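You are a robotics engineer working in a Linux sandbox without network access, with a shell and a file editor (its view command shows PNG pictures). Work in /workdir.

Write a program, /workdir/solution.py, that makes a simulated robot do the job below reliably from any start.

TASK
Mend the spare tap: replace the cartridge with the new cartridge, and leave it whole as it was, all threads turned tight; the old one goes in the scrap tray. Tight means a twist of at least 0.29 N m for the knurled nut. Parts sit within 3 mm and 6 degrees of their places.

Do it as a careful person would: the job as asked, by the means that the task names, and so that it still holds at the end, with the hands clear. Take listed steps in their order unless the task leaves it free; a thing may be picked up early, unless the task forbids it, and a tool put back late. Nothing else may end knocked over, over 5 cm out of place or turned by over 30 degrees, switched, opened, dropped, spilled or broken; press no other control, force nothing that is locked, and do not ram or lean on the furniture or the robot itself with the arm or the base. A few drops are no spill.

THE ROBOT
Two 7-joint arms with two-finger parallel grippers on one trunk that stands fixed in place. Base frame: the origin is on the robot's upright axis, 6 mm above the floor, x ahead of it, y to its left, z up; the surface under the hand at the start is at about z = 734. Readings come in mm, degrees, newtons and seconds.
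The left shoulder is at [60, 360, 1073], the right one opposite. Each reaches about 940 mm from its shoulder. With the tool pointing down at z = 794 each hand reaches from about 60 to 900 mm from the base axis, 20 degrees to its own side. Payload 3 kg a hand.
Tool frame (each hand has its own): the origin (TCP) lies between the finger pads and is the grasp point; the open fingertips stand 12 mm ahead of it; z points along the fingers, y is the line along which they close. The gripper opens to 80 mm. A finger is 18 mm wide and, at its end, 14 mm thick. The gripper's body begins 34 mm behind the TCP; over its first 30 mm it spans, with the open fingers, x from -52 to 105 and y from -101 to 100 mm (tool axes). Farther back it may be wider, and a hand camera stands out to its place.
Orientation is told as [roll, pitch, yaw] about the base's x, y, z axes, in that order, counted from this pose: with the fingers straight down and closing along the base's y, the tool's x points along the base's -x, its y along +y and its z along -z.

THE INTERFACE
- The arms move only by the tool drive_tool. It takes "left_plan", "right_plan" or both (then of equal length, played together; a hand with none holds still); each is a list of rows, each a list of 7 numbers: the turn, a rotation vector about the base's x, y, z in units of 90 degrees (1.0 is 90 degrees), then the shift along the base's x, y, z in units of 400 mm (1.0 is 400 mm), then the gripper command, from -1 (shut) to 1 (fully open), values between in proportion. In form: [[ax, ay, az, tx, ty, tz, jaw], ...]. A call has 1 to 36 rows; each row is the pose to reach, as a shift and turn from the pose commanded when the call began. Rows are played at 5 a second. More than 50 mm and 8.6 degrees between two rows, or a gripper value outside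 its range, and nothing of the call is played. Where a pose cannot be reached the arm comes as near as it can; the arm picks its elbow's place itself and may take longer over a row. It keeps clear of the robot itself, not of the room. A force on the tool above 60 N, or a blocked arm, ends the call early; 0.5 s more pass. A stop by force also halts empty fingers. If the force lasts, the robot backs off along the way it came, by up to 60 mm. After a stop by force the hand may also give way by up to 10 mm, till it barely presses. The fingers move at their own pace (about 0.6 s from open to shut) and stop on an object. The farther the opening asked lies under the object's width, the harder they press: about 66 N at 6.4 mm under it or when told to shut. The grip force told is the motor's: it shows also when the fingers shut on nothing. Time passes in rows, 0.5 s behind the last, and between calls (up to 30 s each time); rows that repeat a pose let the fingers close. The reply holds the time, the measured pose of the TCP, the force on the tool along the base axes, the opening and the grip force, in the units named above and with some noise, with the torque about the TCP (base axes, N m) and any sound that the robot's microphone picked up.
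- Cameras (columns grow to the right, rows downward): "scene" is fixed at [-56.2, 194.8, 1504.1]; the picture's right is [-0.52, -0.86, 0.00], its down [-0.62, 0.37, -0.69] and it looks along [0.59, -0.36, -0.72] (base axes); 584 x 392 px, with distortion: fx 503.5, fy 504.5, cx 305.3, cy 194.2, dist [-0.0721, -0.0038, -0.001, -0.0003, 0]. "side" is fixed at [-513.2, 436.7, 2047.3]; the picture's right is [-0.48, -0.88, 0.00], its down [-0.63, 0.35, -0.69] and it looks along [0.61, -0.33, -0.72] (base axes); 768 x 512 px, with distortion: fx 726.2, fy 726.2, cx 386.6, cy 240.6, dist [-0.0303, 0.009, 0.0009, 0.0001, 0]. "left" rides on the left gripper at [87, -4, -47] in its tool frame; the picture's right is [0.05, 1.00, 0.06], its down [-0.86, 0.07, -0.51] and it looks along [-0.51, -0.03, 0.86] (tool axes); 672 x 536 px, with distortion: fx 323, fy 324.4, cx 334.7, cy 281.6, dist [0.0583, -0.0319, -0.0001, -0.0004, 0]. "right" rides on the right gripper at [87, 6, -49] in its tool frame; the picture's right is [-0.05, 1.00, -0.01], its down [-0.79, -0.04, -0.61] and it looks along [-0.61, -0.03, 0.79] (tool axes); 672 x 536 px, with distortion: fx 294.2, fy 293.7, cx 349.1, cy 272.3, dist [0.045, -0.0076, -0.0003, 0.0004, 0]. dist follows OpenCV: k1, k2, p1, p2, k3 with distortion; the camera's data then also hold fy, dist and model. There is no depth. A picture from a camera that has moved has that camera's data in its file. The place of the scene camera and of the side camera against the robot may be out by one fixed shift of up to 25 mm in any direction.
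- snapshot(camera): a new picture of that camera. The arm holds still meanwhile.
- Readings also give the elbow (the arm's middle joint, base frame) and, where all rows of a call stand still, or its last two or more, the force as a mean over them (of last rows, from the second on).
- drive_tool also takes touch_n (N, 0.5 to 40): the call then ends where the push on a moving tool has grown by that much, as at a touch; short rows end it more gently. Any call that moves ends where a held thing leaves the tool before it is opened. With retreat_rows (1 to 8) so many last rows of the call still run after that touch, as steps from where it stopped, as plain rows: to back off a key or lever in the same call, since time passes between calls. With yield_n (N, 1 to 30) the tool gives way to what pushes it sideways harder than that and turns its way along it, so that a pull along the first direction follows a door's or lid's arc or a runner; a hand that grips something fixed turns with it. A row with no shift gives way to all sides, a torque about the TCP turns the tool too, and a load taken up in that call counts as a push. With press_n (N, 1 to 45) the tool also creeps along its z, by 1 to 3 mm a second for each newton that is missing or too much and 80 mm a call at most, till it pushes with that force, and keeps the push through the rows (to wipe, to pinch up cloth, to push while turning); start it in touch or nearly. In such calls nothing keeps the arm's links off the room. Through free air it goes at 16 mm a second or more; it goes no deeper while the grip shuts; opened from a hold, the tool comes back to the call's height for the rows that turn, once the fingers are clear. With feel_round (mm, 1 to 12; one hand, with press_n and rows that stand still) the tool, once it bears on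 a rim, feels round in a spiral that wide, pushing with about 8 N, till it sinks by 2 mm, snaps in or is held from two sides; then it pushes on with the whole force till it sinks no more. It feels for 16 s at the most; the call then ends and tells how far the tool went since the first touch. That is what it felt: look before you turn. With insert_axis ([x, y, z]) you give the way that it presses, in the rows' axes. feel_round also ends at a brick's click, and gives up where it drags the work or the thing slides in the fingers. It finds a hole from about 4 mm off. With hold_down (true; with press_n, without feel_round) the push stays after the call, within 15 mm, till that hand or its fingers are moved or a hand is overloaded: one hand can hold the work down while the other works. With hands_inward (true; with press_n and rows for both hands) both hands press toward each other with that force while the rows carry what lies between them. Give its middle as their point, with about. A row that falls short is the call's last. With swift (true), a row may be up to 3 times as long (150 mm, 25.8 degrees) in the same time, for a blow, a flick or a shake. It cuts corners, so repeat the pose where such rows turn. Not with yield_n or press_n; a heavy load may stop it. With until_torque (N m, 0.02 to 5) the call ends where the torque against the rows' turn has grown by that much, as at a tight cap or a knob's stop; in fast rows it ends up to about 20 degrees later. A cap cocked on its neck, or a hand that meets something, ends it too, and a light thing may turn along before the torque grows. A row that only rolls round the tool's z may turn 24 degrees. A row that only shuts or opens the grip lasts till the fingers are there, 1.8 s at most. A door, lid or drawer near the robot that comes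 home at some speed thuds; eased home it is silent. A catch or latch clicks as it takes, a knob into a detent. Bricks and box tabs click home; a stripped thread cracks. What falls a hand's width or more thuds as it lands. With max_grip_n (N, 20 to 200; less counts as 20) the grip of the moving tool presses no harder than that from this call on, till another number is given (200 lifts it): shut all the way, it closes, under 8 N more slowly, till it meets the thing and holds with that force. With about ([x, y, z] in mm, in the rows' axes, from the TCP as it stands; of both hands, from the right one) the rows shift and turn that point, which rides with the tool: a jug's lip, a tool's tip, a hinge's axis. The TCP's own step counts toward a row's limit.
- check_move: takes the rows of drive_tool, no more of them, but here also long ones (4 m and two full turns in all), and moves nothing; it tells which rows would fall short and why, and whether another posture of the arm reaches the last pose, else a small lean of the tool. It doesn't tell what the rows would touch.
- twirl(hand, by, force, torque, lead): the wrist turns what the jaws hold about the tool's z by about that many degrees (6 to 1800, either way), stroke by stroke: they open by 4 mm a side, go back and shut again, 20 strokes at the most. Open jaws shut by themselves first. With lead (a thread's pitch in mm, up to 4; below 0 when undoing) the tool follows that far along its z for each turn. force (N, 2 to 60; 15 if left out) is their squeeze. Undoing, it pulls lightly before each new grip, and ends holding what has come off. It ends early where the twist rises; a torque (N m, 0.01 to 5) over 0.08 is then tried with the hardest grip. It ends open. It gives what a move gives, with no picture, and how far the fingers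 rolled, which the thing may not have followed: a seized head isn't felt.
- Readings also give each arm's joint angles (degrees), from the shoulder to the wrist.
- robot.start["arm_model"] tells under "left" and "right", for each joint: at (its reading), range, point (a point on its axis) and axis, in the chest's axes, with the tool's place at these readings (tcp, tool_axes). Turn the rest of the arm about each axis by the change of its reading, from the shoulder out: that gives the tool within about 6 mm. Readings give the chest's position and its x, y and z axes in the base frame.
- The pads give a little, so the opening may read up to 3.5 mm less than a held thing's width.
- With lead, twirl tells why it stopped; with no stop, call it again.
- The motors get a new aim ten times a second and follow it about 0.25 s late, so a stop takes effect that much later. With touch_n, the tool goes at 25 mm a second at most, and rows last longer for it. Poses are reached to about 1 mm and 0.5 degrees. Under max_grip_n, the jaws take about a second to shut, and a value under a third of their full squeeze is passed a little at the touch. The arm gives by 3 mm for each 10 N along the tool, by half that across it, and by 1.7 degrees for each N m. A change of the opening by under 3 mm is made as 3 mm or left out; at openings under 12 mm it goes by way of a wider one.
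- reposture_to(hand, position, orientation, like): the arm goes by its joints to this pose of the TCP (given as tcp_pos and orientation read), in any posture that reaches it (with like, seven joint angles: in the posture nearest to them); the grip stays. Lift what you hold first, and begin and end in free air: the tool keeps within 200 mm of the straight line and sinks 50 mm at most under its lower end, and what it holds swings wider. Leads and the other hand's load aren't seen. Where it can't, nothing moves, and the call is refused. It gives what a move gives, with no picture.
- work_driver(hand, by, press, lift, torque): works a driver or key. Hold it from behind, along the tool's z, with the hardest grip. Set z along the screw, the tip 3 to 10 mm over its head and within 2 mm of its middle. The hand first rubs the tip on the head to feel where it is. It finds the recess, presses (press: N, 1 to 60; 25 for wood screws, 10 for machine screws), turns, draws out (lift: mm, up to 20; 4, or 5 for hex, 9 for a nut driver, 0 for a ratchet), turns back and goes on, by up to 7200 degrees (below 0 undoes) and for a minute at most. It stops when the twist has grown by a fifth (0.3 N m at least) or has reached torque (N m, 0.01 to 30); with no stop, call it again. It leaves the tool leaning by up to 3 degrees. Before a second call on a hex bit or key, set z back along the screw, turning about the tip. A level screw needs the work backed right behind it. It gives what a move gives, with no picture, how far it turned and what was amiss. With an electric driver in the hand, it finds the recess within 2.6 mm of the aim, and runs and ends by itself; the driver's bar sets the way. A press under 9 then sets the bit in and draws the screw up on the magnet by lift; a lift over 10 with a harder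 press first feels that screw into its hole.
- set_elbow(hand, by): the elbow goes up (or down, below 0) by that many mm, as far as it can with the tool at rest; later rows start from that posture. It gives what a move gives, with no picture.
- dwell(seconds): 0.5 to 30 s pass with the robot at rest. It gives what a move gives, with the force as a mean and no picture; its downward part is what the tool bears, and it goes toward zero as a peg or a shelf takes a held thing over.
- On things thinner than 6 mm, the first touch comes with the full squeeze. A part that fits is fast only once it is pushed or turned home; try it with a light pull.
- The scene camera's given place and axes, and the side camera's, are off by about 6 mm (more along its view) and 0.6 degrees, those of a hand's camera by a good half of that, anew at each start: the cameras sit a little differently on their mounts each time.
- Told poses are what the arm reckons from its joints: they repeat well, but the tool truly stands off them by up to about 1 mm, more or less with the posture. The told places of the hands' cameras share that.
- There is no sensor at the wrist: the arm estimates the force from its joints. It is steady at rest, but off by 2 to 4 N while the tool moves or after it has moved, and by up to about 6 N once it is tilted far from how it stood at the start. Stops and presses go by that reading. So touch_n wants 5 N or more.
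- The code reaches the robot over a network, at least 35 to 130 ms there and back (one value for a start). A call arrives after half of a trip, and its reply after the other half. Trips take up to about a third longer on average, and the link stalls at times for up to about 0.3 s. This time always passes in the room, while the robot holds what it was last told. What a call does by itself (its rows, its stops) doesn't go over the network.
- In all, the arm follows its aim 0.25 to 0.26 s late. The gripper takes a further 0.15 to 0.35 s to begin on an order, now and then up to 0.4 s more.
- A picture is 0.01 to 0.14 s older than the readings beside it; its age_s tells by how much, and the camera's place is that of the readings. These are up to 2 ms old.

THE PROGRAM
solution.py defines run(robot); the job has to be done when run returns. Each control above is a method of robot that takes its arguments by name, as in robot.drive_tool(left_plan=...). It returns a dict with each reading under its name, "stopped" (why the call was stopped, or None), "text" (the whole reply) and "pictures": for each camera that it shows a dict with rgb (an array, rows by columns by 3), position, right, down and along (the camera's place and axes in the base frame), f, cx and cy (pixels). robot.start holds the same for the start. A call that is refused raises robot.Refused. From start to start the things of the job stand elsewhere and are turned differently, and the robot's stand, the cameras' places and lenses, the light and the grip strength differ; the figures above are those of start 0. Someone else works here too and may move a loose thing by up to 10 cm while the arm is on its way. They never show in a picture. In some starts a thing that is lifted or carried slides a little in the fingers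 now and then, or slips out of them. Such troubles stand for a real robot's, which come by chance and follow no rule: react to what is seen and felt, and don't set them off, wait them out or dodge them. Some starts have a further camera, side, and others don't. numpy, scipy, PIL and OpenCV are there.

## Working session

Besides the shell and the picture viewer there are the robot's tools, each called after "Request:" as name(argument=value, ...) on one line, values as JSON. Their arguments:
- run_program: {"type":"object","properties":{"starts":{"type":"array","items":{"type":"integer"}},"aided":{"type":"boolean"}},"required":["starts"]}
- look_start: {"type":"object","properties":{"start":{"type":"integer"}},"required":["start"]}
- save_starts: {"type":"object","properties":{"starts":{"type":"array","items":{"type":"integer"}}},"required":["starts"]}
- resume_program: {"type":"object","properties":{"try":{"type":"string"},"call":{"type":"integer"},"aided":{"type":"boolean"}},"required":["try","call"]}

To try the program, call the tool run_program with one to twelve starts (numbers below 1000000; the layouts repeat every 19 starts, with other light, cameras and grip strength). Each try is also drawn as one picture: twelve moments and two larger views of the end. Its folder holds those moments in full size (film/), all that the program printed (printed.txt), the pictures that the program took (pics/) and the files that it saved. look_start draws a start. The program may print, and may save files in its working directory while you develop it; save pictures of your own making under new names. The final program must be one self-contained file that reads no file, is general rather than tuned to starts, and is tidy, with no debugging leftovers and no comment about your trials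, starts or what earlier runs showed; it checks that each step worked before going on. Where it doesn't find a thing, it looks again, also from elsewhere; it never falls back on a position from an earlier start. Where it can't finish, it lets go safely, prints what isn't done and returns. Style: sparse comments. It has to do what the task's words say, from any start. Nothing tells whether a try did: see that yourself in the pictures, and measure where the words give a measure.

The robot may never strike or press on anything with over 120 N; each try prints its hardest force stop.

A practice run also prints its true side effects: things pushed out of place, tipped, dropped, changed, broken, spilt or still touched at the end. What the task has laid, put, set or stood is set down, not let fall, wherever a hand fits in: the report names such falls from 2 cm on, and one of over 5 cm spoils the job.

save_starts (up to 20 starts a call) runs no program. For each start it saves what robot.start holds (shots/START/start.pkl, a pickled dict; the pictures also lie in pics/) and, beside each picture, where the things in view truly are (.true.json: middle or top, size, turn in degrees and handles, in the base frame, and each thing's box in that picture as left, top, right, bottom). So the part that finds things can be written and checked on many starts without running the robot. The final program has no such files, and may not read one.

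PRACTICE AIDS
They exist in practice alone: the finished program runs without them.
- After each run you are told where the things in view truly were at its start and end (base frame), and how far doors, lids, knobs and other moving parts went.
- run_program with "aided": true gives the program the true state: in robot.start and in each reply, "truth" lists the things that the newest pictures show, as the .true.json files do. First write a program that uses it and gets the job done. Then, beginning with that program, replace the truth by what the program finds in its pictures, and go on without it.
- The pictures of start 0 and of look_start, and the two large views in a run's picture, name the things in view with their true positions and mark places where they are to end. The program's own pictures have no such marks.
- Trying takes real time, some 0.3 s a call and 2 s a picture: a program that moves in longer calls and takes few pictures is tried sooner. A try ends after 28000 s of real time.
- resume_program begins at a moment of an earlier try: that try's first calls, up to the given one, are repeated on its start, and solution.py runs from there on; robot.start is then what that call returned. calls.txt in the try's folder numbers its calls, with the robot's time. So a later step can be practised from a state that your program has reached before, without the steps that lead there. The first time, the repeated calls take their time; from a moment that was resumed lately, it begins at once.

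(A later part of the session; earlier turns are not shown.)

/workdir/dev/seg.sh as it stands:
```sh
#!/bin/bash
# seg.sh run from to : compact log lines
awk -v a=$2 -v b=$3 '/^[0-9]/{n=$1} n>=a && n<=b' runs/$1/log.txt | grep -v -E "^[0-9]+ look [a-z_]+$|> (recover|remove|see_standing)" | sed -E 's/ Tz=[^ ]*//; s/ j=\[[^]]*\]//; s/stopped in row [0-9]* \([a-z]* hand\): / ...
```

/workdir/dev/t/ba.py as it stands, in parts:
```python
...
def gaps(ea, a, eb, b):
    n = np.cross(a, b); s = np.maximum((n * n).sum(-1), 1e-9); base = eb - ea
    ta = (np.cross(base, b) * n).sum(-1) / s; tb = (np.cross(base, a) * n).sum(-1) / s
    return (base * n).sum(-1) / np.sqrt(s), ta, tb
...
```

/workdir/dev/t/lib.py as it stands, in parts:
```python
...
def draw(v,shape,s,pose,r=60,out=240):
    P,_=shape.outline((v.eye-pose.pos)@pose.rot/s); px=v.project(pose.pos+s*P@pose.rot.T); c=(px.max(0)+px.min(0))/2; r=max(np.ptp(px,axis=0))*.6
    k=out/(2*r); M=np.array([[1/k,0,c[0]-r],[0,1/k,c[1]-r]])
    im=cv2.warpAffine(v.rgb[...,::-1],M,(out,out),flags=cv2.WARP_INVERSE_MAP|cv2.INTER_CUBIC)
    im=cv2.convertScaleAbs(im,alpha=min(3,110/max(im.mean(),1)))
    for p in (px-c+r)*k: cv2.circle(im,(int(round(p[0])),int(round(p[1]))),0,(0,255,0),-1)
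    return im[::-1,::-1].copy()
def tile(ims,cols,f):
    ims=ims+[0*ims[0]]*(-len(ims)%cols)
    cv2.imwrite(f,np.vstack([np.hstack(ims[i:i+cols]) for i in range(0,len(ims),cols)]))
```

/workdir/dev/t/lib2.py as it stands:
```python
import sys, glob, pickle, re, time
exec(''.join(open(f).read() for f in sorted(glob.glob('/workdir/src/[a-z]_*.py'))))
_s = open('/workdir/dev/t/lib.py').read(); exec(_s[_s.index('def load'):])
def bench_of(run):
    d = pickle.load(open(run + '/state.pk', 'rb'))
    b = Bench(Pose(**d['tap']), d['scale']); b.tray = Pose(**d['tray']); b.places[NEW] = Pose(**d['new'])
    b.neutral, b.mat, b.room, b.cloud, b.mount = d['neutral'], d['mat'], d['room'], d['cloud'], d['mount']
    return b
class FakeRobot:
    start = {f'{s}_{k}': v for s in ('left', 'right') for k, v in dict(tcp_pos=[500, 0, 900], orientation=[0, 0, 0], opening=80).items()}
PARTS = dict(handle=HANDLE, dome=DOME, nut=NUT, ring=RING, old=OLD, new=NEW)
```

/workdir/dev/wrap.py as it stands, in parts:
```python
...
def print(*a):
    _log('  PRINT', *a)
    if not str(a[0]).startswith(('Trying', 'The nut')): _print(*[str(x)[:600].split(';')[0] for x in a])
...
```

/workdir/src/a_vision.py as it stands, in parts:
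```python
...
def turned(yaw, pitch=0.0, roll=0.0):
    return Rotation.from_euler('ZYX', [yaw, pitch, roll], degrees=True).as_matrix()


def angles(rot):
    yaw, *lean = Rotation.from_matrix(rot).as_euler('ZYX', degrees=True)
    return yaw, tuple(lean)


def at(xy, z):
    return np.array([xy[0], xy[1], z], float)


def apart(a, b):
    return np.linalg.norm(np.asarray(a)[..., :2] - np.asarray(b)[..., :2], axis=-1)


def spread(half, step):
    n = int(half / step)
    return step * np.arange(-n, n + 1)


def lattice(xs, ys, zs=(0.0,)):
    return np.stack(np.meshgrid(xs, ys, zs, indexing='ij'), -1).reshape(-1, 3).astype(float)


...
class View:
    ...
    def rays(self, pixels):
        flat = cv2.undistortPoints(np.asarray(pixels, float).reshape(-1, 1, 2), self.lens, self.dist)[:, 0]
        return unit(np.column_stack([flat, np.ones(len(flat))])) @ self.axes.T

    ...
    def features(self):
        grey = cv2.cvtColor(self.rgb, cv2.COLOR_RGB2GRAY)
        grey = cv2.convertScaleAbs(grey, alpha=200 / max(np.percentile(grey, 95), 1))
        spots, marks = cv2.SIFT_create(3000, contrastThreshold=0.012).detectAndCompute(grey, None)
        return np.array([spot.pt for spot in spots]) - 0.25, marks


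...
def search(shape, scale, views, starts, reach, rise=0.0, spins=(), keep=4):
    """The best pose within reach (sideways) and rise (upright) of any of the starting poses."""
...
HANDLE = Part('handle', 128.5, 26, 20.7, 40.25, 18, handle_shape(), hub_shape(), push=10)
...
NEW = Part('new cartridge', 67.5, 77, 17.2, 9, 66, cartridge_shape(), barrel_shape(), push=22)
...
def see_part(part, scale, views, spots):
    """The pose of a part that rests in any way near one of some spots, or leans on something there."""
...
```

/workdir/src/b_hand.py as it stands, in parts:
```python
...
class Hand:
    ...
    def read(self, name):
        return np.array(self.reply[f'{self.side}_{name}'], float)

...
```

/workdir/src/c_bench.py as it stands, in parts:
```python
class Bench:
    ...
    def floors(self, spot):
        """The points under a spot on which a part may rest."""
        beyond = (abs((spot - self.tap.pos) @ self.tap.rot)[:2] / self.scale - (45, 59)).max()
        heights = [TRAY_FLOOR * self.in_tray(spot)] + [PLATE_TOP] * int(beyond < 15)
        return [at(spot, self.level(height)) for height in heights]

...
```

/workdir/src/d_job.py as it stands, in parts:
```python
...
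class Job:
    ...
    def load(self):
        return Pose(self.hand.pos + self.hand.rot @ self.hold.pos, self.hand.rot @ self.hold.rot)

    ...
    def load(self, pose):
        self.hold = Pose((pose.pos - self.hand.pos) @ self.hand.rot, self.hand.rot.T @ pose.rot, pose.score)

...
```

```bash
cd /workdir && ls runs/028_start57/*.pkl | sed -n 20,50p | xargs -n1 basename | tr '\n' ' '; cat dev/t/lib.py | sed -n '/def load/,$p'; cat dev/t/parts.py | head -50
```

```text
061_on_tap.pkl 064_overview.pkl 066_overview.pkl 068_overview.pkl 070_overview.pkl 072_inspect.pkl 074_inspect.pkl 076_inspect.pkl 078_inspect.pkl 080_inspect.pkl 082_inspect.pkl 088_sweeps.pkl 090_sweeps.pkl 092_sweeps.pkl 094_sweeps.pkl 098_inspect.pkl 100_inspect.pkl 102_inspect.pkl 104_inspect.pkl 106_inspect.pkl 108_inspect.pkl 111_inspect.pkl 113_inspect.pkl 115_inspect.pkl 117_inspect.pkl 119_inspect.pkl 121_inspect.pkl 127_on_tap.pkl 135_measure_hold.pkl 140_measure_hold.pkl 143_shake_off.pkl def load(f, mount):
    d = pickle.load(open(f, 'rb')); d['rgb'] = cv2.imdecode(d['png'], 1)[..., ::-1]
    v = View(d, mount); v.d = d; v.name = f
    return v
NAMES={'handle':'mixer handle','dome':'cover dome','nut':'knurled nut','ring':'thrust ring','new':'new cartridge','old':'cartridge'}
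def true(v,name,s):
    t=v.d['truth'][NAMES[name]]; off={'handle':33,'new':1.5,'old':1.5}.get(name,0)*s
    return Pose(at(t['centre'],t['foot_top_z'][0])+off*heading(t['yaw']+90),turned(t['yaw']+90))
def draw(v,shape,s,pose,r=60,out=240):
    P,_=shape.outline((v.eye-pose.pos)@pose.rot/s); px=v.project(pose.pos+s*P@pose.rot.T); c=(px.max(0)+px.min(0))/2; r=max(np.ptp(px,axis=0))*.6
    k=out/(2*r); M=np.array([[1/k,0,c[0]-r],[0,1/k,c[1]-r]])
    im=cv2.warpAffine(v.rgb[...,::-1],M,(out,out),flags=cv2.WARP_INVERSE_MAP|cv2.INTER_CUBIC)
    im=cv2.convertScaleAbs(im,alpha=min(3,110/max(im.mean(),1)))
    for p in (px-c+r)*k: cv2.circle(im,(int(round(p[0])),int(round(p[1]))),0,(0,255,0),-1)
    return im[::-1,::-1].copy()
def tile(ims,cols,f):
    ims=ims+[0*ims[0]]*(-len(ims)%cols)
    cv2.imwrite(f,np.vstack([np.hstack(ims[i:i+cols]) for i in range(0,len(ims),cols)]))
"""parts.py true|false runs : see_part on the inspects of runs"""
exec(open('/workdir/dev/t/near.py').read().split("if __name__")[0])
def centre(part, s, p): return p.place(s * np.array({HANDLE: (-33, 0, 16)}.get(part, (0, 0, part.height / 2))))
def cases(runs, want):
    for run in runs:
        b = bench_of(run); done = set()
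        for k, spot, fs in triples(run, b):
            d = pickle.load(open(fs[-1], 'rb'))['truth']; t = d[k]; true = apart(t['centre'], spot) < 55 and t['centre'][2] > 700
            key = (k, tuple(t['centre'])) if true else (k, tuple(np.round(spot[:2] / 60)))
            if true == want and key not in done:
                done.add(key); yield run, b, k, spot, fs, d
if 'parts' in sys.argv[0]:
  for run, b, k, spot, fs, d in cases(sys.argv[2:], sys.argv[1] == 'true'):
    vs = [load(f, b.mount) for f in fs]; t0 = time.time(); t = d[k]
    p = see_part(PARTS[k], b.scale, vs, b.floors(spot)); c = centre(PARTS[k], b.scale, p)
    near = min((apart(x['centre'], c), n) for n, x in d.items() if n != k)
    print(run[-2:], fs[-1].split('/')[-1][:3], k, f"s{p.score:.2f} t{p.tilt:.0f}/{t['tilt']} err {np.linalg.norm(c - t['centre']):.1f}" if sys.argv[1] == 'true' else f's{p.score:.2f} t{p.tilt:.0f} {near[1]} {near[0]:.0f}', f'{time.time() - t0:.0f}s', flush=True)
```

```bash
cd /workdir && cat > /tmp/t1.py <<'EOF'
exec(open('/workdir/dev/t/lib2.py').read())
run='runs/028_start57'; b=bench_of(run)
ims=[]
for ns,spot in (((72,74,76),(361,-4.6)),((98,100,102),(355,7.4))):
    vs=[load(f'{run}/{n:03d}_inspect.pkl',b.mount) for n in ns]
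    t0=time.time()
    p=see_part(HANDLE,b.scale,vs,b.floors(at(spot,740))); print(p.pos,angles(p.rot),p.score,time.time()-t0)
    ims+=[draw(v,HANDLE.shape,b.scale,p,out=330) for v in vs]
print(vs[0].d['truth']['handle'])
tile(ims,3,'my/m.png')
EOF
python3 /tmp/t1.py
```

```text
[395.36499069 -17.50383198 756.87327804] (np.float64(5.103398643765796), (np.float64(-10.000000000000002), np.float64(90.0))) 0.19493995606899261 23.937959671020508
[363.01737892  13.98298374 756.87327804] (np.float64(-157.91740460532182), (np.float64(-9.99999999999999), np.float64(-89.99999999999997))) 0.25050225853919983 23.754991054534912
{'name': 'mixer handle', 'centre': [399.0, 11.0, 764.0], 'size': [41.0, 107.0, 33.0], 'yaw': -158.0, 'tilt': 90, 'foot_top_z': [730.0, 797.0]}
```

View /workdir/my/m.png

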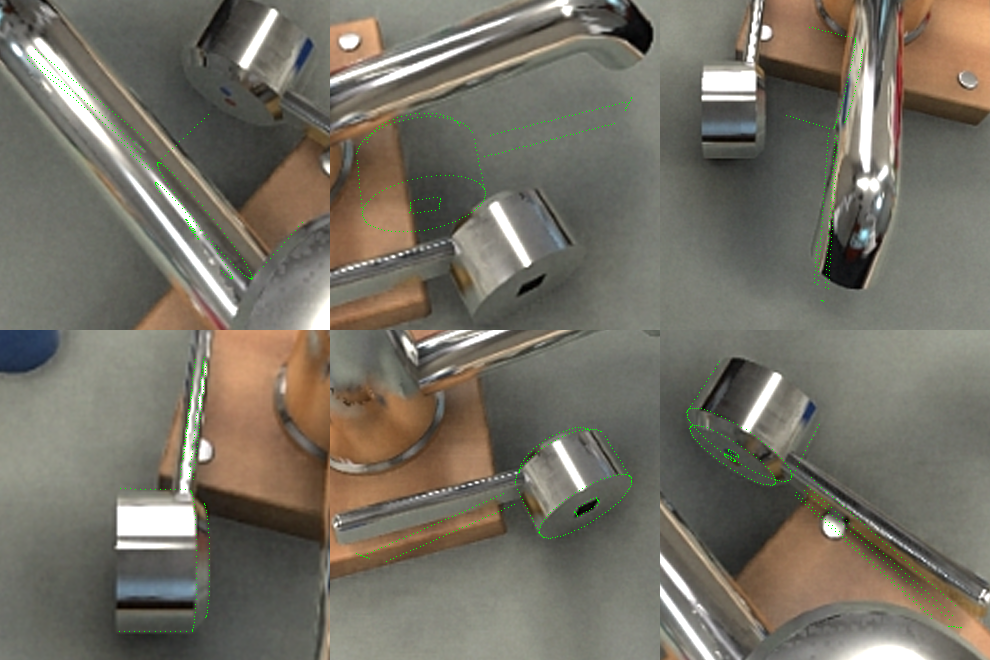

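```bash
cd /workdir && awk '/^[0-9]/{n=$1} n>=255 && n<=410' runs/028_start60/log.txt | grep -E "put_on|screw_on|measure_hold|regrip" | sed -E 's/ j=\[[^]]*\]//; s/stopped in row [0-9]* \([a-z]* hand\): //; s/ t=[0-9.]*//; s/, /,/g; s/ +/ /g' | cut -c1-170 | awk 'NR<=24 || NR%7==0'
```

```text
260 l put_on p=[415.2,9.1,919.2] o=[-0.4,-0.1,-93.3] F=[-0.3,-1.8,-1.6] Tz=-0.22 w=45.9 g=34 nut:[415,9,905] y42 t0
261 l put_on p=[515.9,-79.1,919.1] o=[-0.2,-0.1,29.0] F=[-0.9,-0.6,0.1] Tz=0.02 w=45.9 g=34 nut:[516,-79,905] y164 t0
262 look measure_hold
 > measure_hold = nut<[0.3,-0.1,-31.4] y0.2 s0.70>
263 l put_on p=[516.5,-79.1,911.2] o=[-0.2,-0.1,29.0] F=[0.6,1.0,0.8] Tz=-0.05 w=45.9 g=34 nut:[517,-79,897] y164 t0
264 l put_on p=[516.5,-79.2,911.5] o=[-0.2,-0.1,29.0] F=[0.5,0.9,0.7] Tz=-0.05 w=45.9 g=34
265 l put_on p=[515.8,-79.4,849.5] o=[-0.2,-0.1,29.0] F=[-1.6,0.3,0.5] Tz=0.03 w=45.9 g=34 TOUCH nut:[516,-79,835] y164 t0
 > put_on = 
266 l screw_on p=[515.8,-79.4,849.5] o=[-0.2,-0.1,29.0] F=[-5.6,0.9,5.2] Tz=0.07 w=45.9 g=34
267 l screw_on p=[517.0,-78.5,848.8] o=[-0.1,0.0,-138.8] F=[-0.7,3.2,6.5] Tz=-0.19 w=45.9 g=34 nut:[516,-79,834] y-3 t0
268 l screw_on p=[517.1,-79.3,848.8] o=[-0.2,0.0,149.5] F=[-1.1,0.9,6.5] Tz=-0.21 w=45.9 g=34 nut:[516,-79,834] y-75 t0
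269 l regrip p=[517.1,-79.3,848.8] o=[-0.2,0.0,149.5] F=[0.5,-1.0,-0.7] Tz=-0.21 w=45.9 g=34
270 l regrip p=[517.0,-79.3,848.8] o=[-0.2,-0.1,149.5] F=[-0.5,-0.2,1.5] Tz=-0.23 w=61.0 g=0
271 l regrip p=[517.0,-79.7,849.1] o=[0.2,0.0,-42.5] F=[-1.3,0.1,0.9] Tz=-0.15 w=61.0 g=0
272 l regrip p=[517.8,-79.1,849.1] o=[-0.1,0.2,29.1] F=[-0.7,2.1,0.5] Tz=-0.12 w=61.0 g=0
274 l screw_on p=[515.6,-79.8,848.3] o=[-0.1,-0.1,-138.8] F=[-3.3,-0.4,1.7] Tz=-0.26 w=46.6 g=34 nut:[516,-79,833] y117 t0
275 l screw_on p=[515.4,-78.5,848.1] o=[-0.1,-0.2,149.0] F=[-7.5,1.6,1.0] Tz=-0.01 w=46.6 g=35 nut:[516,-79,833] y45 t0
276 l regrip p=[515.5,-78.5,848.1] o=[-0.1,-0.2,148.9] F=[-7.7,2.0,1.7] Tz=0.01 w=46.6 g=34
277 l regrip p=[515.4,-78.4,848.1] o=[-0.1,-0.2,148.8] F=[-1.8,-0.5,0.4] Tz=-0.06 w=60.7 g=0 nut:[516,-79,833] y44 t0
278 l regrip p=[517.3,-78.8,848.2] o=[-0.1,0.0,-42.8] F=[-0.4,0.5,1.6] Tz=0.06 w=60.7 g=0
279 l regrip p=[517.4,-79.0,847.9] o=[-0.1,0.2,29.2] F=[-1.5,1.2,1.8] Tz=-0.13 w=60.7 g=0
281 l screw_on p=[516.0,-79.8,847.0] o=[0.0,-0.1,-139.0] F=[-3.7,-0.7,1.2] Tz=-0.11 w=46.6 g=34 nut:[516,-79,832] y-124 t0
282 l screw_on p=[516.1,-78.7,846.7] o=[0.0,-0.2,149.1] F=[-6.3,0.8,0.4] Tz=-0.2 w=46.6 g=34 nut:[516,-79,832] y164 t0
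283 l regrip p=[516.1,-78.7,846.7] o=[0.0,-0.2,149.1] F=[-6.8,1.3,0.4] Tz=-0.18 w=46.6 g=34
288 l screw_on p=[515.8,-79.9,846.4] o=[0.1,0.0,-139.1] F=[-5.3,-2.0,0.8] Tz=-0.18 w=45.9 g=34 nut:[516,-79,831] y-4 t0
296 l screw_on p=[515.9,-78.6,845.6] o=[0.0,0.0,149.2] F=[-5.9,1.9,3.0] Tz=-0.23 w=46.6 g=34 nut:[516,-79,830] y43 t0
304 l screw_on p=[517.0,-79.2,845.6] o=[0.0,0.0,1.1] F=[0.1,0.1,1.9] Tz=0.09 w=46.6 g=34 nut:[516,-79,830] y29 t0
311 l screw_on p=[517.0,-79.3,845.6] o=[0.0,0.0,-6.4] F=[0.6,-0.6,0.6] Tz=0.35 w=46.6 g=34
318 l screw_on p=[517.0,-79.5,845.7] o=[0.0,0.0,-15.3] F=[1.1,-0.6,0.5] Tz=0.03 w=46.2 g=33
326 l screw_on p=[516.7,-79.1,845.7] o=[0.0,0.2,22.1] F=[-1.0,-0.5,1.6] Tz=0.11 w=46.2 g=34 nut:[516,-79,830] y28 t0
333 l screw_on p=[517.3,-79.0,845.7] o=[0.0,0.2,14.3] F=[0.2,0.2,0.5] Tz=0.46 w=46.6 g=34
340 l regrip p=[516.8,-79.2,845.7] o=[0.0,0.2,6.6] F=[-0.2,-0.6,-1.2] Tz=0.22 w=46.2 g=34
348 l screw_on p=[516.1,-79.2,845.6] o=[0.0,0.2,21.1] F=[-0.2,0.4,0.1] Tz=0.04 w=46.6 g=34 nut:[516,-79,830] y28 t0
355 l screw_on p=[516.6,-79.1,845.6] o=[0.0,0.2,13.2] F=[0.3,0.7,1.7] Tz=0.43 w=46.6 g=34
362 l regrip p=[516.8,-79.1,845.6] o=[0.0,0.2,6.2] F=[-1.0,-0.4,0.3] Tz=-0.23 w=59.9 g=0
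370 l screw_on p=[517.4,-78.8,845.8] o=[0.1,0.2,21.4] F=[-0.4,0.0,2.1] Tz=0.45 w=46.2 g=34
377 l screw_on p=[518.0,-78.7,845.6] o=[0.0,0.2,12.9] F=[0.6,0.1,0.1] Tz=0.35 w=46.6 g=34
384 l regrip p=[516.6,-79.4,846.2] o=[-0.1,0.2,29.0] F=[-0.6,0.0,0.0] Tz=-0.4 w=60.3 g=0
392 l screw_on p=[517.1,-78.9,845.7] o=[0.0,0.3,20.3] F=[-1.4,-1.0,-0.6] Tz=0.62 w=46.6 g=34
399 l screw_on p=[517.2,-79.1,845.7] o=[0.0,-0.1,11.2] F=[-0.1,-0.7,1.0] Tz=0.36 w=46.6 g=34
 !! screw_on Mishap('it did not come tight')
```

```bash
cd /workdir && dev/seg.sh 028_start62 196 229 170 | grep -v "inspect p=\|see_tray\|tray_looks p="
```

```text
196 l lift p=[506.5,189.3,854.4] o=[0.0,-4.9,-138.6] F=[-1.9,1.5,-1.5] w=9.6 g=60 new:[506,187,809] y80 t0
198 l park p=[505.9,189.3,876.6] o=[0.1,-4.9,-138.5] F=[-1.3,0.3,-1.8] w=0.0 g=46 the held thing left the tool new:[505,187,772] y37 t0
 !! park [-4.00 0.00] None Mishap('it slipped out of the fingers')
 PRINT Trying to fit the new: it slipped out of the fingers.
199 l recover p=[505.9,189.3,876.6] o=[0.0,-4.9,-138.5] F=[-1.2,0.4,-1.9] w=15.0 g=0
200 l recover p=[508.5,192.0,916.2] o=[0.0,-4.9,-138.5] F=[0.1,0.2,-2.2] w=15.0 g=0
201 l on_tap p=[508.8,191.7,966.5] o=[0.0,-4.9,-138.6] F=[-1.0,1.7,-0.4] w=15.0 g=0
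202 l on_tap p=[508.7,191.3,966.7] o=[0.1,0.0,-138.5] F=[-1.5,0.0,-0.9] w=15.0 g=0
203 l on_tap p=[418.7,48.7,966.0] o=[0.1,-0.3,5.0] F=[-0.8,0.0,-0.6] w=15.0 g=0
204 l on_tap p=[419.4,48.7,912.3] o=[0.0,-0.2,4.8] F=[-1.0,-0.5,0.0] w=15.0 g=0
206 l on_tap p=[418.8,48.7,921.1] o=[0.0,-0.2,4.8] F=[-1.1,-0.7,-0.5] w=15.0 g=0
207 l on_tap p=[418.8,48.5,921.4] o=[-0.2,0.1,-45.2] F=[-0.4,1.1,-1.4] w=15.0 g=0
208 l on_tap p=[419.0,48.5,912.2] o=[-0.2,0.1,-45.2] F=[-0.2,0.7,0.3] w=15.0 g=0
210 l on_tap p=[419.2,48.2,920.9] o=[-0.2,0.1,-45.2] F=[-0.3,-1.0,-1.1] w=15.0 g=0
211 l on_tap p=[419.0,48.4,921.4] o=[-0.1,-0.1,45.1] F=[-0.8,0.0,-1.1] w=15.0 g=0
212 l on_tap p=[418.9,48.7,912.6] o=[-0.1,-0.1,44.8] F=[-1.1,-0.3,0.7] w=15.0 g=0
 > on_tap new = 
214 l overview p=[419.2,49.1,1035.8] o=[-0.3,-0.1,44.8] F=[-1.1,0.2,-0.5] w=79.6 g=0
215 l overview p=[419.0,48.8,1034.9] o=[-0.3,-0.1,32.2] F=[0.4,0.5,-0.6] w=79.6 g=0
217 l overview p=[419.2,49.0,1035.4] o=[0.0,0.0,-47.9] F=[1.4,-0.6,1.1] w=79.6 g=0
219 l overview p=[419.2,48.8,1034.8] o=[0.0,-0.1,-127.9] F=[-1.5,1.3,0.1] w=79.6 g=0
221 l overview p=[419.2,48.7,1035.0] o=[0.1,0.1,152.2] F=[-0.1,2.6,-0.8] w=79.6 g=0
 > see_part new 0.98 [ ] [[503.3,177.7,734.9]] = <[505.8,188.1,734.9] y-140.0 s0.49> 
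 > inspect new [503.3,177.7,759.9] = <[505.8,188.1,734.9] y-140.4 s0.52> 
 > find new = <[505.8,188.1,734.9] y-140.4 s0.52> 
```

```bash
cd /workdir && python3 - <<'EOF'
import re
for l in open('runs/028_start60/log.txt'):
    m=re.match(r'(\d+) l (screw_on|regrip) .* o=\[.*,(.*?)\] F=.* Tz=(\S+) .* w=(\S+) g=(\S+)(.*)',l)
    if m and (296<int(m[1])<407 or int(m[1])>520):
        if m[2]=='regrip':
            if m[6]=='0': print(f'<open {m[4]}>',end=' ')
            continue
        if 'stopped' in m[7]: print(f'\n{m[1]} y{m[3]} STOP',end=' ')
        n=re.search(r'nut:\S+ y(\S+)',m[7])
        print(m[4]+(f'(n{n[1]})' if n else ''),end=' ')
    if 'PRINT' in l: print('\n',l.strip())
EOF
dev/seg.sh 028_start62 170 196 170 | grep -v "inspect p=\|see_tray\|tray_looks p=\|find_rib p="; grep -E "> set_down" -B2 runs/028_start62/log.txt | grep -oE "^[0-9]+ l release t=\S+ p=\S+ o=\S+" | head -6
```

```text
<open -0.28> <open -0.23> <open -0.02> 
302 y2.9 STOP -0.18 0.07 0.09 0.06 0.26 0.62 0.56 0.41 0.61 0.35 0.47 0.56 0.31 0.16 0.15 0.14 0.03 <open -0.14> <open -0.16> 
323 y25.2 STOP -0.23 0.1 0.08 0.11 0.54 0.52 0.5 0.42 0.45 0.48 0.46 0.26 0.24 0.21 0.09 0.29 0.21 <open -0.07> <open -0.03> 
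344 y25.5 STOP -0.24 0.07 0.06 -0.08 0.04 0.2 0.57 0.5 0.46 0.38 0.36 0.43 0.3 0.18 0.1 0.1 0.04 <open -0.23> <open -0.1> 
365 y26.2 STOP -0.26 0.04 0.06 0.0 0.1 0.45 0.41 0.42 0.6 0.39 0.37 0.36 0.35 0.44 0.24 0.13 0.0 <open -0.25> <open -0.4> 
386 y25.7 STOP -0.16 -0.04 0.05 -0.07 0.09 0.3 0.62 0.52 0.73 0.5 0.28 0.37 0.49 0.36 0.14 0.11 0.13 <open 0.05> <open -0.08> 
 PRINT Trying to fit the nut: it did not come tight.
<open -0.11> -0.13 -0.34 <open -0.32> <open -0.27> <open -0.13> -0.16 -0.14 <open -0.18> <open -0.04> <open -0.04> 
537 y10.3 STOP -0.23 0.03 -0.03 0.02 0.08 0.47 0.5 0.34 0.27 0.46 0.14 0.11 0.07 0.12 0.38 0.87 
 PRINT The nut is tightened with 0.87 N m.

 PRINT Trying to fit the handle: it slipped out of the fingers.

 PRINT The tap is mended.

 PRINT calls 646 t 1263.1 cpu 134
171 l release p=[475.7,-94.8,847.3] o=[-0.3,-0.2,-1.2] F=[-0.4,0.2,-0.7] w=30.8 g=0
 > set_down 738.43 = 
 > park = 
172 l sightings p=[475.7,-94.8,922.0] o=[-0.2,-0.1,-0.7] F=[-0.2,0.0,-0.8] w=30.8 g=0
 > find old = <[475.9,-94.9,738.4] y-91.8 s0.42> 
 > scrap = 
175 l sightings p=[475.3,-94.4,966.5] o=[-0.2,-0.1,-0.7] F=[-1.0,0.4,-1.5] w=30.8 g=0
176 l sightings p=[501.1,186.2,966.3] o=[-0.4,0.0,0.1] F=[0.2,-0.2,-0.1] w=30.8 g=0
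 > find new = <[502.1,186.4,734.9] y86.5 s0.55> 
 > rib_contrast <[502.9,186.4,734.9] y176.5 s0.56> 0.98 [4.599999904632568,0.10000000149011612,-0.20000000298023224] = -0.12 
 > rib_contrast <[502.4,187.2,734.9] y-93.5 s0.58> 0.98 [4.599999904632568,0.10000000149011612,-0.20000000298023224] = -0.14 
 > rib_contrast <[502.3,186.1,734.9] y-3.5 s0.52> 0.98 [4.599999904632568,0.10000000149011612,-0.20000000298023224] = -0.08 
188 l lift p=[505.2,189.3,951.5] o=[-0.2,0.0,-138.7] F=[0.8,-0.3,-0.3] w=19.8 g=0
189 l lift p=[504.9,189.1,951.7] o=[0.1,-4.9,-138.6] F=[-0.2,-0.6,0.1] w=19.8 g=0
190 l lift p=[505.1,189.4,854.5] o=[0.0,-4.9,-138.6] F=[-0.7,0.3,-0.2] w=19.8 g=0
191 l grasp p=[505.1,189.4,854.5] o=[0.0,-4.9,-138.6] F=[-0.7,0.4,-0.3] w=19.8 g=0
192 l grasp p=[506.1,190.2,854.5] o=[0.0,-4.9,-138.6] F=[-0.4,0.3,-0.4] w=19.8 g=0
193 l grasp p=[505.1,189.6,854.3] o=[0.0,-5.4,-138.1] F=[-0.6,0.7,-1.1] w=19.8 g=0
194 l grasp p=[502.9,186.6,799.8] o=[0.0,-4.9,-138.6] F=[-1.2,0.2,0.5] w=19.8 g=0
195 l clamp p=[502.9,185.8,799.4] o=[0.0,-4.9,-138.6] F=[-1.5,0.5,-0.1] w=12.4 g=60 new:[503,184,772] y81 t0
196 l lift p=[506.5,189.3,854.4] o=[0.0,-4.9,-138.6] F=[-1.9,1.5,-1.5] w=9.6 g=60 new:[506,187,809] y80 t0
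58 l release t=113.6 p=[382.0,170.6,796.5] o=[0.0,0.3,-44.3]
78 l release t=147.5 p=[373.5,-89.6,815.7] o=[0.1,0.3,-0.9]
130 l release t=259.0 p=[299.5,-63.5,810.2] o=[0.1,-0.3,-58.8]
149 l release t=293.1 p=[300.3,125.8,792.7] o=[0.1,0.2,-44.3]
171 l release t=330.6 p=[475.7,-94.8,847.3] o=[-0.3,-0.2,-1.2]
468 l release t=951.0 p=[293.5,-99.5,765.6] o=[-28.2,52.0,156.0]
```

```bash
cd /workdir && cat > /tmp/t2.py <<'EOF'
exec(open('/workdir/dev/t/lib2.py').read())
run='runs/028_start62'; b=bench_of(run)
p=b.places[NEW]; print(p.pos,b.tap.pos)
c=b.cloud; n=c[apart(c,p.pos)<135]; print(np.round(n[np.argsort(apart(n,p.pos))][:12]-p.pos).astype(int).tolist())
for run in sorted(glob.glob('runs/02[478]_*')):
    b=bench_of(run); p=b.places[NEW]; c=b.cloud
    d=cKDTree(b.mat[b.room>12,:2]).query(c[:,:2])[0]
    k=(d<6)|(apart(c,p.pos)<50)
    if k.any(): print(run[-2:],k.sum(),np.round(c[k][:5]-p.pos).astype(int).tolist())
EOF
python3 /tmp/t2.py
```

```text
[501.60764692 185.73288468 734.93328969] [419.26473579  48.69387684 734.93328969]
[[-34, -54, 189], [-46, -54, 201], [74, 6, 33], [74, 30, 33], [74, 42, 33], [86, -6, 33], [86, 6, 33], [86, -18, 33], [74, 54, 57], [74, 54, 33], [74, 54, 45], [50, 78, 33]]
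34 4 [[89, 7, 35], [89, 19, 47], [89, 91, 35], [89, 103, 35]]
35 1 [[238, -269, 31]]
36 121 [[169, -306, 49], [169, -294, 37], [169, -294, 49], [169, -282, 37], [169, -282, 49]]
37 9 [[109, -197, 81], [121, -197, 69], [121, -185, 69], [145, -305, 33], [145, -149, 33]]
38 5 [[145, -66, 33], [157, -66, 33], [181, -210, 33], [193, -294, 33], [193, -282, 33]]
39 301 [[-196, 82, 156], [-184, 82, 156], [-172, 70, 180], [-148, 34, 204], [44, -278, 36]]
40 165 [[23, -129, 36], [47, -189, 36], [47, -189, 48], [47, -189, 60], [47, -141, 36]]
42 3 [[81, -12, 125], [105, -180, 29], [105, -156, 29]]
44 1 [[190, 94, 26]]
42 3 [[-63, 11, 247], [105, -133, 31], [105, -85, 31]]
45 2 [[10, 150, 35], [22, 138, 23]]
46 3 [[17, -27, 178], [137, -123, 214], [137, -111, 214]]
47 2 [[78, 65, 201], [78, 77, 189]]
48 2 [[-41, 25, 35], [103, -119, 35]]
49 5 [[234, -183, 35], [234, -171, 35], [234, -63, 35], [234, -51, 35], [246, -243, 35]]
50 183 [[93, -17, 32], [93, -5, 32], [93, -5, 44], [93, 7, 32], [93, 7, 44]]
51 5 [[99, 4, 33], [99, 28, 33], [99, 40, 33], [111, -44, 57], [171, -248, 33]]
53 1 [[100, 43, 36]]
54 3 [[203, -76, 41], [227, -196, 29], [227, -184, 29]]
56 14 [[37, 9, 32], [49, -111, 188], [73, -147, 248], [85, -147, 248], [85, -135, 248]]
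57 4 [[182, -258, 34], [182, -234, 34], [182, -234, 46], [194, -258, 34]]
59 189 [[-1, 51, 108], [-1, 51, 120], [11, 39, 120], [11, 51, 132], [35, -141, 36]]
60 153 [[271, -152, 37], [283, -212, 37], [283, -176, 37], [283, -152, 37], [283, -140, 37]]
61 6 [[56, -85, 245], [56, -73, 245], [104, -85, 41], [104, -73, 29], [104, -61, 29]]
62 4 [[-46, -54, 201], [-34, -54, 189], [26, -114, 249], [98, -210, 33]]
```

```bash
cd /workdir && cat > dev/t/cloud.py <<'EOF'
exec(open('/workdir/dev/t/lib2.py').read())
def raw(views):
    out=[]
    for (i,a),(j,b) in combinations([(i,v) for i,v in enumerate(views) if len(v.features[0])>1],2):
        matches = cv2.BFMatcher().knnMatch(a.features[1], b.features[1], k=2)
        back={m.queryIdx:m.trainIdx for m in cv2.BFMatcher().match(b.features[1],a.features[1])}
        P=np.array([(m.queryIdx,m.trainIdx,m.distance/max(n.distance,1e-6),m.distance,back[m.trainIdx]==m.queryIdx) for m,n in matches if m.distance<0.85*n.distance])
        if not len(P): continue
        pairs=P[:,:2].astype(int)
        pa, pb = a.features[0][pairs[:, 0]], b.features[0][pairs[:, 1]]
        ra, rb, base = a.rays(pa), b.rays(pb), b.eye - a.eye
        cross = np.cross(ra, rb)
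        sine2 = np.maximum((cross ** 2).sum(1), 1e-9)
        da, db = ((np.cross(base, ray) * cross).sum(1) / sine2 for ray in (rb, ra))
        miss = abs(cross @ base) / np.sqrt(sine2) / np.hypot(da, db)
        good = (miss<0.004) & (sine2 > 0.01) & (np.minimum(da, db) > 100) & (np.maximum(da, db) < 900) & (apart(pa, pb) > 3)
        out.append(np.column_stack([a.eye + ra * da[:, None],P[:,2:],miss,np.minimum(da,db),np.full(len(P),i*10+j)])[good])
    return np.vstack(out)
D={}
for run in sorted(glob.glob('runs/02[3478]_*')):
    try: b=bench_of(run)
    except Exception: continue
    fs=sorted(glob.glob(run+'/0[0-4]?_sweeps.pkl'))[:4]+sorted(glob.glob(run+'/0[0-4]?_overview.pkl'))[:4]
    if len(fs)<8: continue
    vs=[load(f,b.mount) for f in fs]
    D[run]=dict(raw=raw(vs),leaf=vs[-1].d['truth'].get('leaflet'),tap=b.tap.pos,new=b.places[NEW].pos,rot=b.tap.rot)
pickle.dump(D,open('/tmp/clouds.pk','wb')); print(len(D),D[run]['leaf'])
EOF
time python3 dev/t/cloud.py
```

```text
40 {'name': 'spare tap leaflet', 'centre': [658.0, 15.0, 875.0], 'size': [420.0, 193.0, 265.0], 'yaw': -82.0, 'tilt': 0, 'foot_top_z': [742.0, 1008.0]}
real	1m43.035s
user	3m3.976s
sys	0m3.766s
```

```bash
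cd /workdir && cat > /tmp/t3.py <<'EOF'
exec(open('/workdir/dev/t/lib2.py').read())
D=pickle.load(open('/tmp/clouds.pk','rb'))
def fin(c,k=4,r=22):
    c=np.unique(np.round(c/6)*6,axis=0)
    return c[cKDTree(c).query_ball_point(c,r,return_length=True)>=k]
def multi(R,r=8,k=2):
    t=cKDTree(R[:,:3]); return R[[len(set(R[i,-1]))>=k for i in t.query_ball_point(R[:,:3],r)]]
F={'now':lambda R:fin(R[:,:3]),
 'r.75':lambda R:fin(R[R[:,3]<.75,:3]),
 'r.7':lambda R:fin(R[R[:,3]<.7,:3]),
 'cross':lambda R:fin(R[R[:,5]>0,:3]),
 'cross.8':lambda R:fin(R[(R[:,5]>0)&(R[:,3]<.8),:3]),
 'k6':lambda R:fin(R[:,:3],6),
 'k8r30':lambda R:fin(R[:,:3],8,30),
 'k12r40':lambda R:fin(R[:,:3],12,40),
 'cross k6':lambda R:fin(R[R[:,5]>0,:3],6),
 'multi':lambda R:fin(multi(R)[:,:3]),
 'twice':lambda R:fin(fin(R[:,:3])),
 'thrice':lambda R:fin(fin(fin(R[:,:3]))),
}
for name,f in F.items():
    bad=[];gaps=[]
    for run,d in D.items():
        L=d['leaf']
        if not L: continue
        c=f(d['raw']); c=c[c[:,2]>d['tap'][2]+28]
        loc=lambda c:(c-L['centre'])@turned(L['yaw']+90)
        l=loc(c)
        ph=(l[:,0]<-115)&(apart(c,d['tap'])<260)&(c[:,2]>d['tap'][2]+110)&((abs((c-d['tap'])@d['rot']+40*X)[:,:2]-(115,75)).max(1)>0)
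        bad.append(ph.sum())
        # coverage of the leaflet's front face
        g=lattice(spread(180,30),np.linspace(-95,110,8))[:,:2]; G=np.column_stack([g[:,1]*0.55-20,g[:,0],g[:,1]])
        on=l[(abs(l[:,0])<110)&(abs(l[:,1])<225)]
        gaps.append(np.percentile(cKDTree(on[:,1:]).query(G[:,1:])[0],90) if len(on) else 999)
    print(f'{name:9s} phantoms {sum(bad)} in {np.count_nonzero(bad)}/{len(bad)} runs; gap90 median {np.median(gaps):.0f} max {np.max(gaps):.0f}')
EOF
python3 /tmp/t3.py
```

```text
now       phantoms 45 in 9/40 runs; gap90 median 21 max 52
r.75      phantoms 16 in 4/40 runs; gap90 median 23 max 53
r.7       phantoms 13 in 4/40 runs; gap90 median 24 max 53
cross     phantoms 18 in 6/40 runs; gap90 median 22 max 52
cross.8   phantoms 12 in 4/40 runs; gap90 median 22 max 52
k6        phantoms 7 in 2/40 runs; gap90 median 23 max 57
k8r30     phantoms 0 in 0/40 runs; gap90 median 22 max 56
k12r40    phantoms 0 in 0/40 runs; gap90 median 21 max 56
cross k6  phantoms 0 in 0/40 runs; gap90 median 24 max 58
multi     phantoms 2 in 1/40 runs; gap90 median 25 max 58
twice     phantoms 32 in 7/40 runs; gap90 median 21 max 52
thrice    phantoms 29 in 6/40 runs; gap90 median 21 max 53
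```

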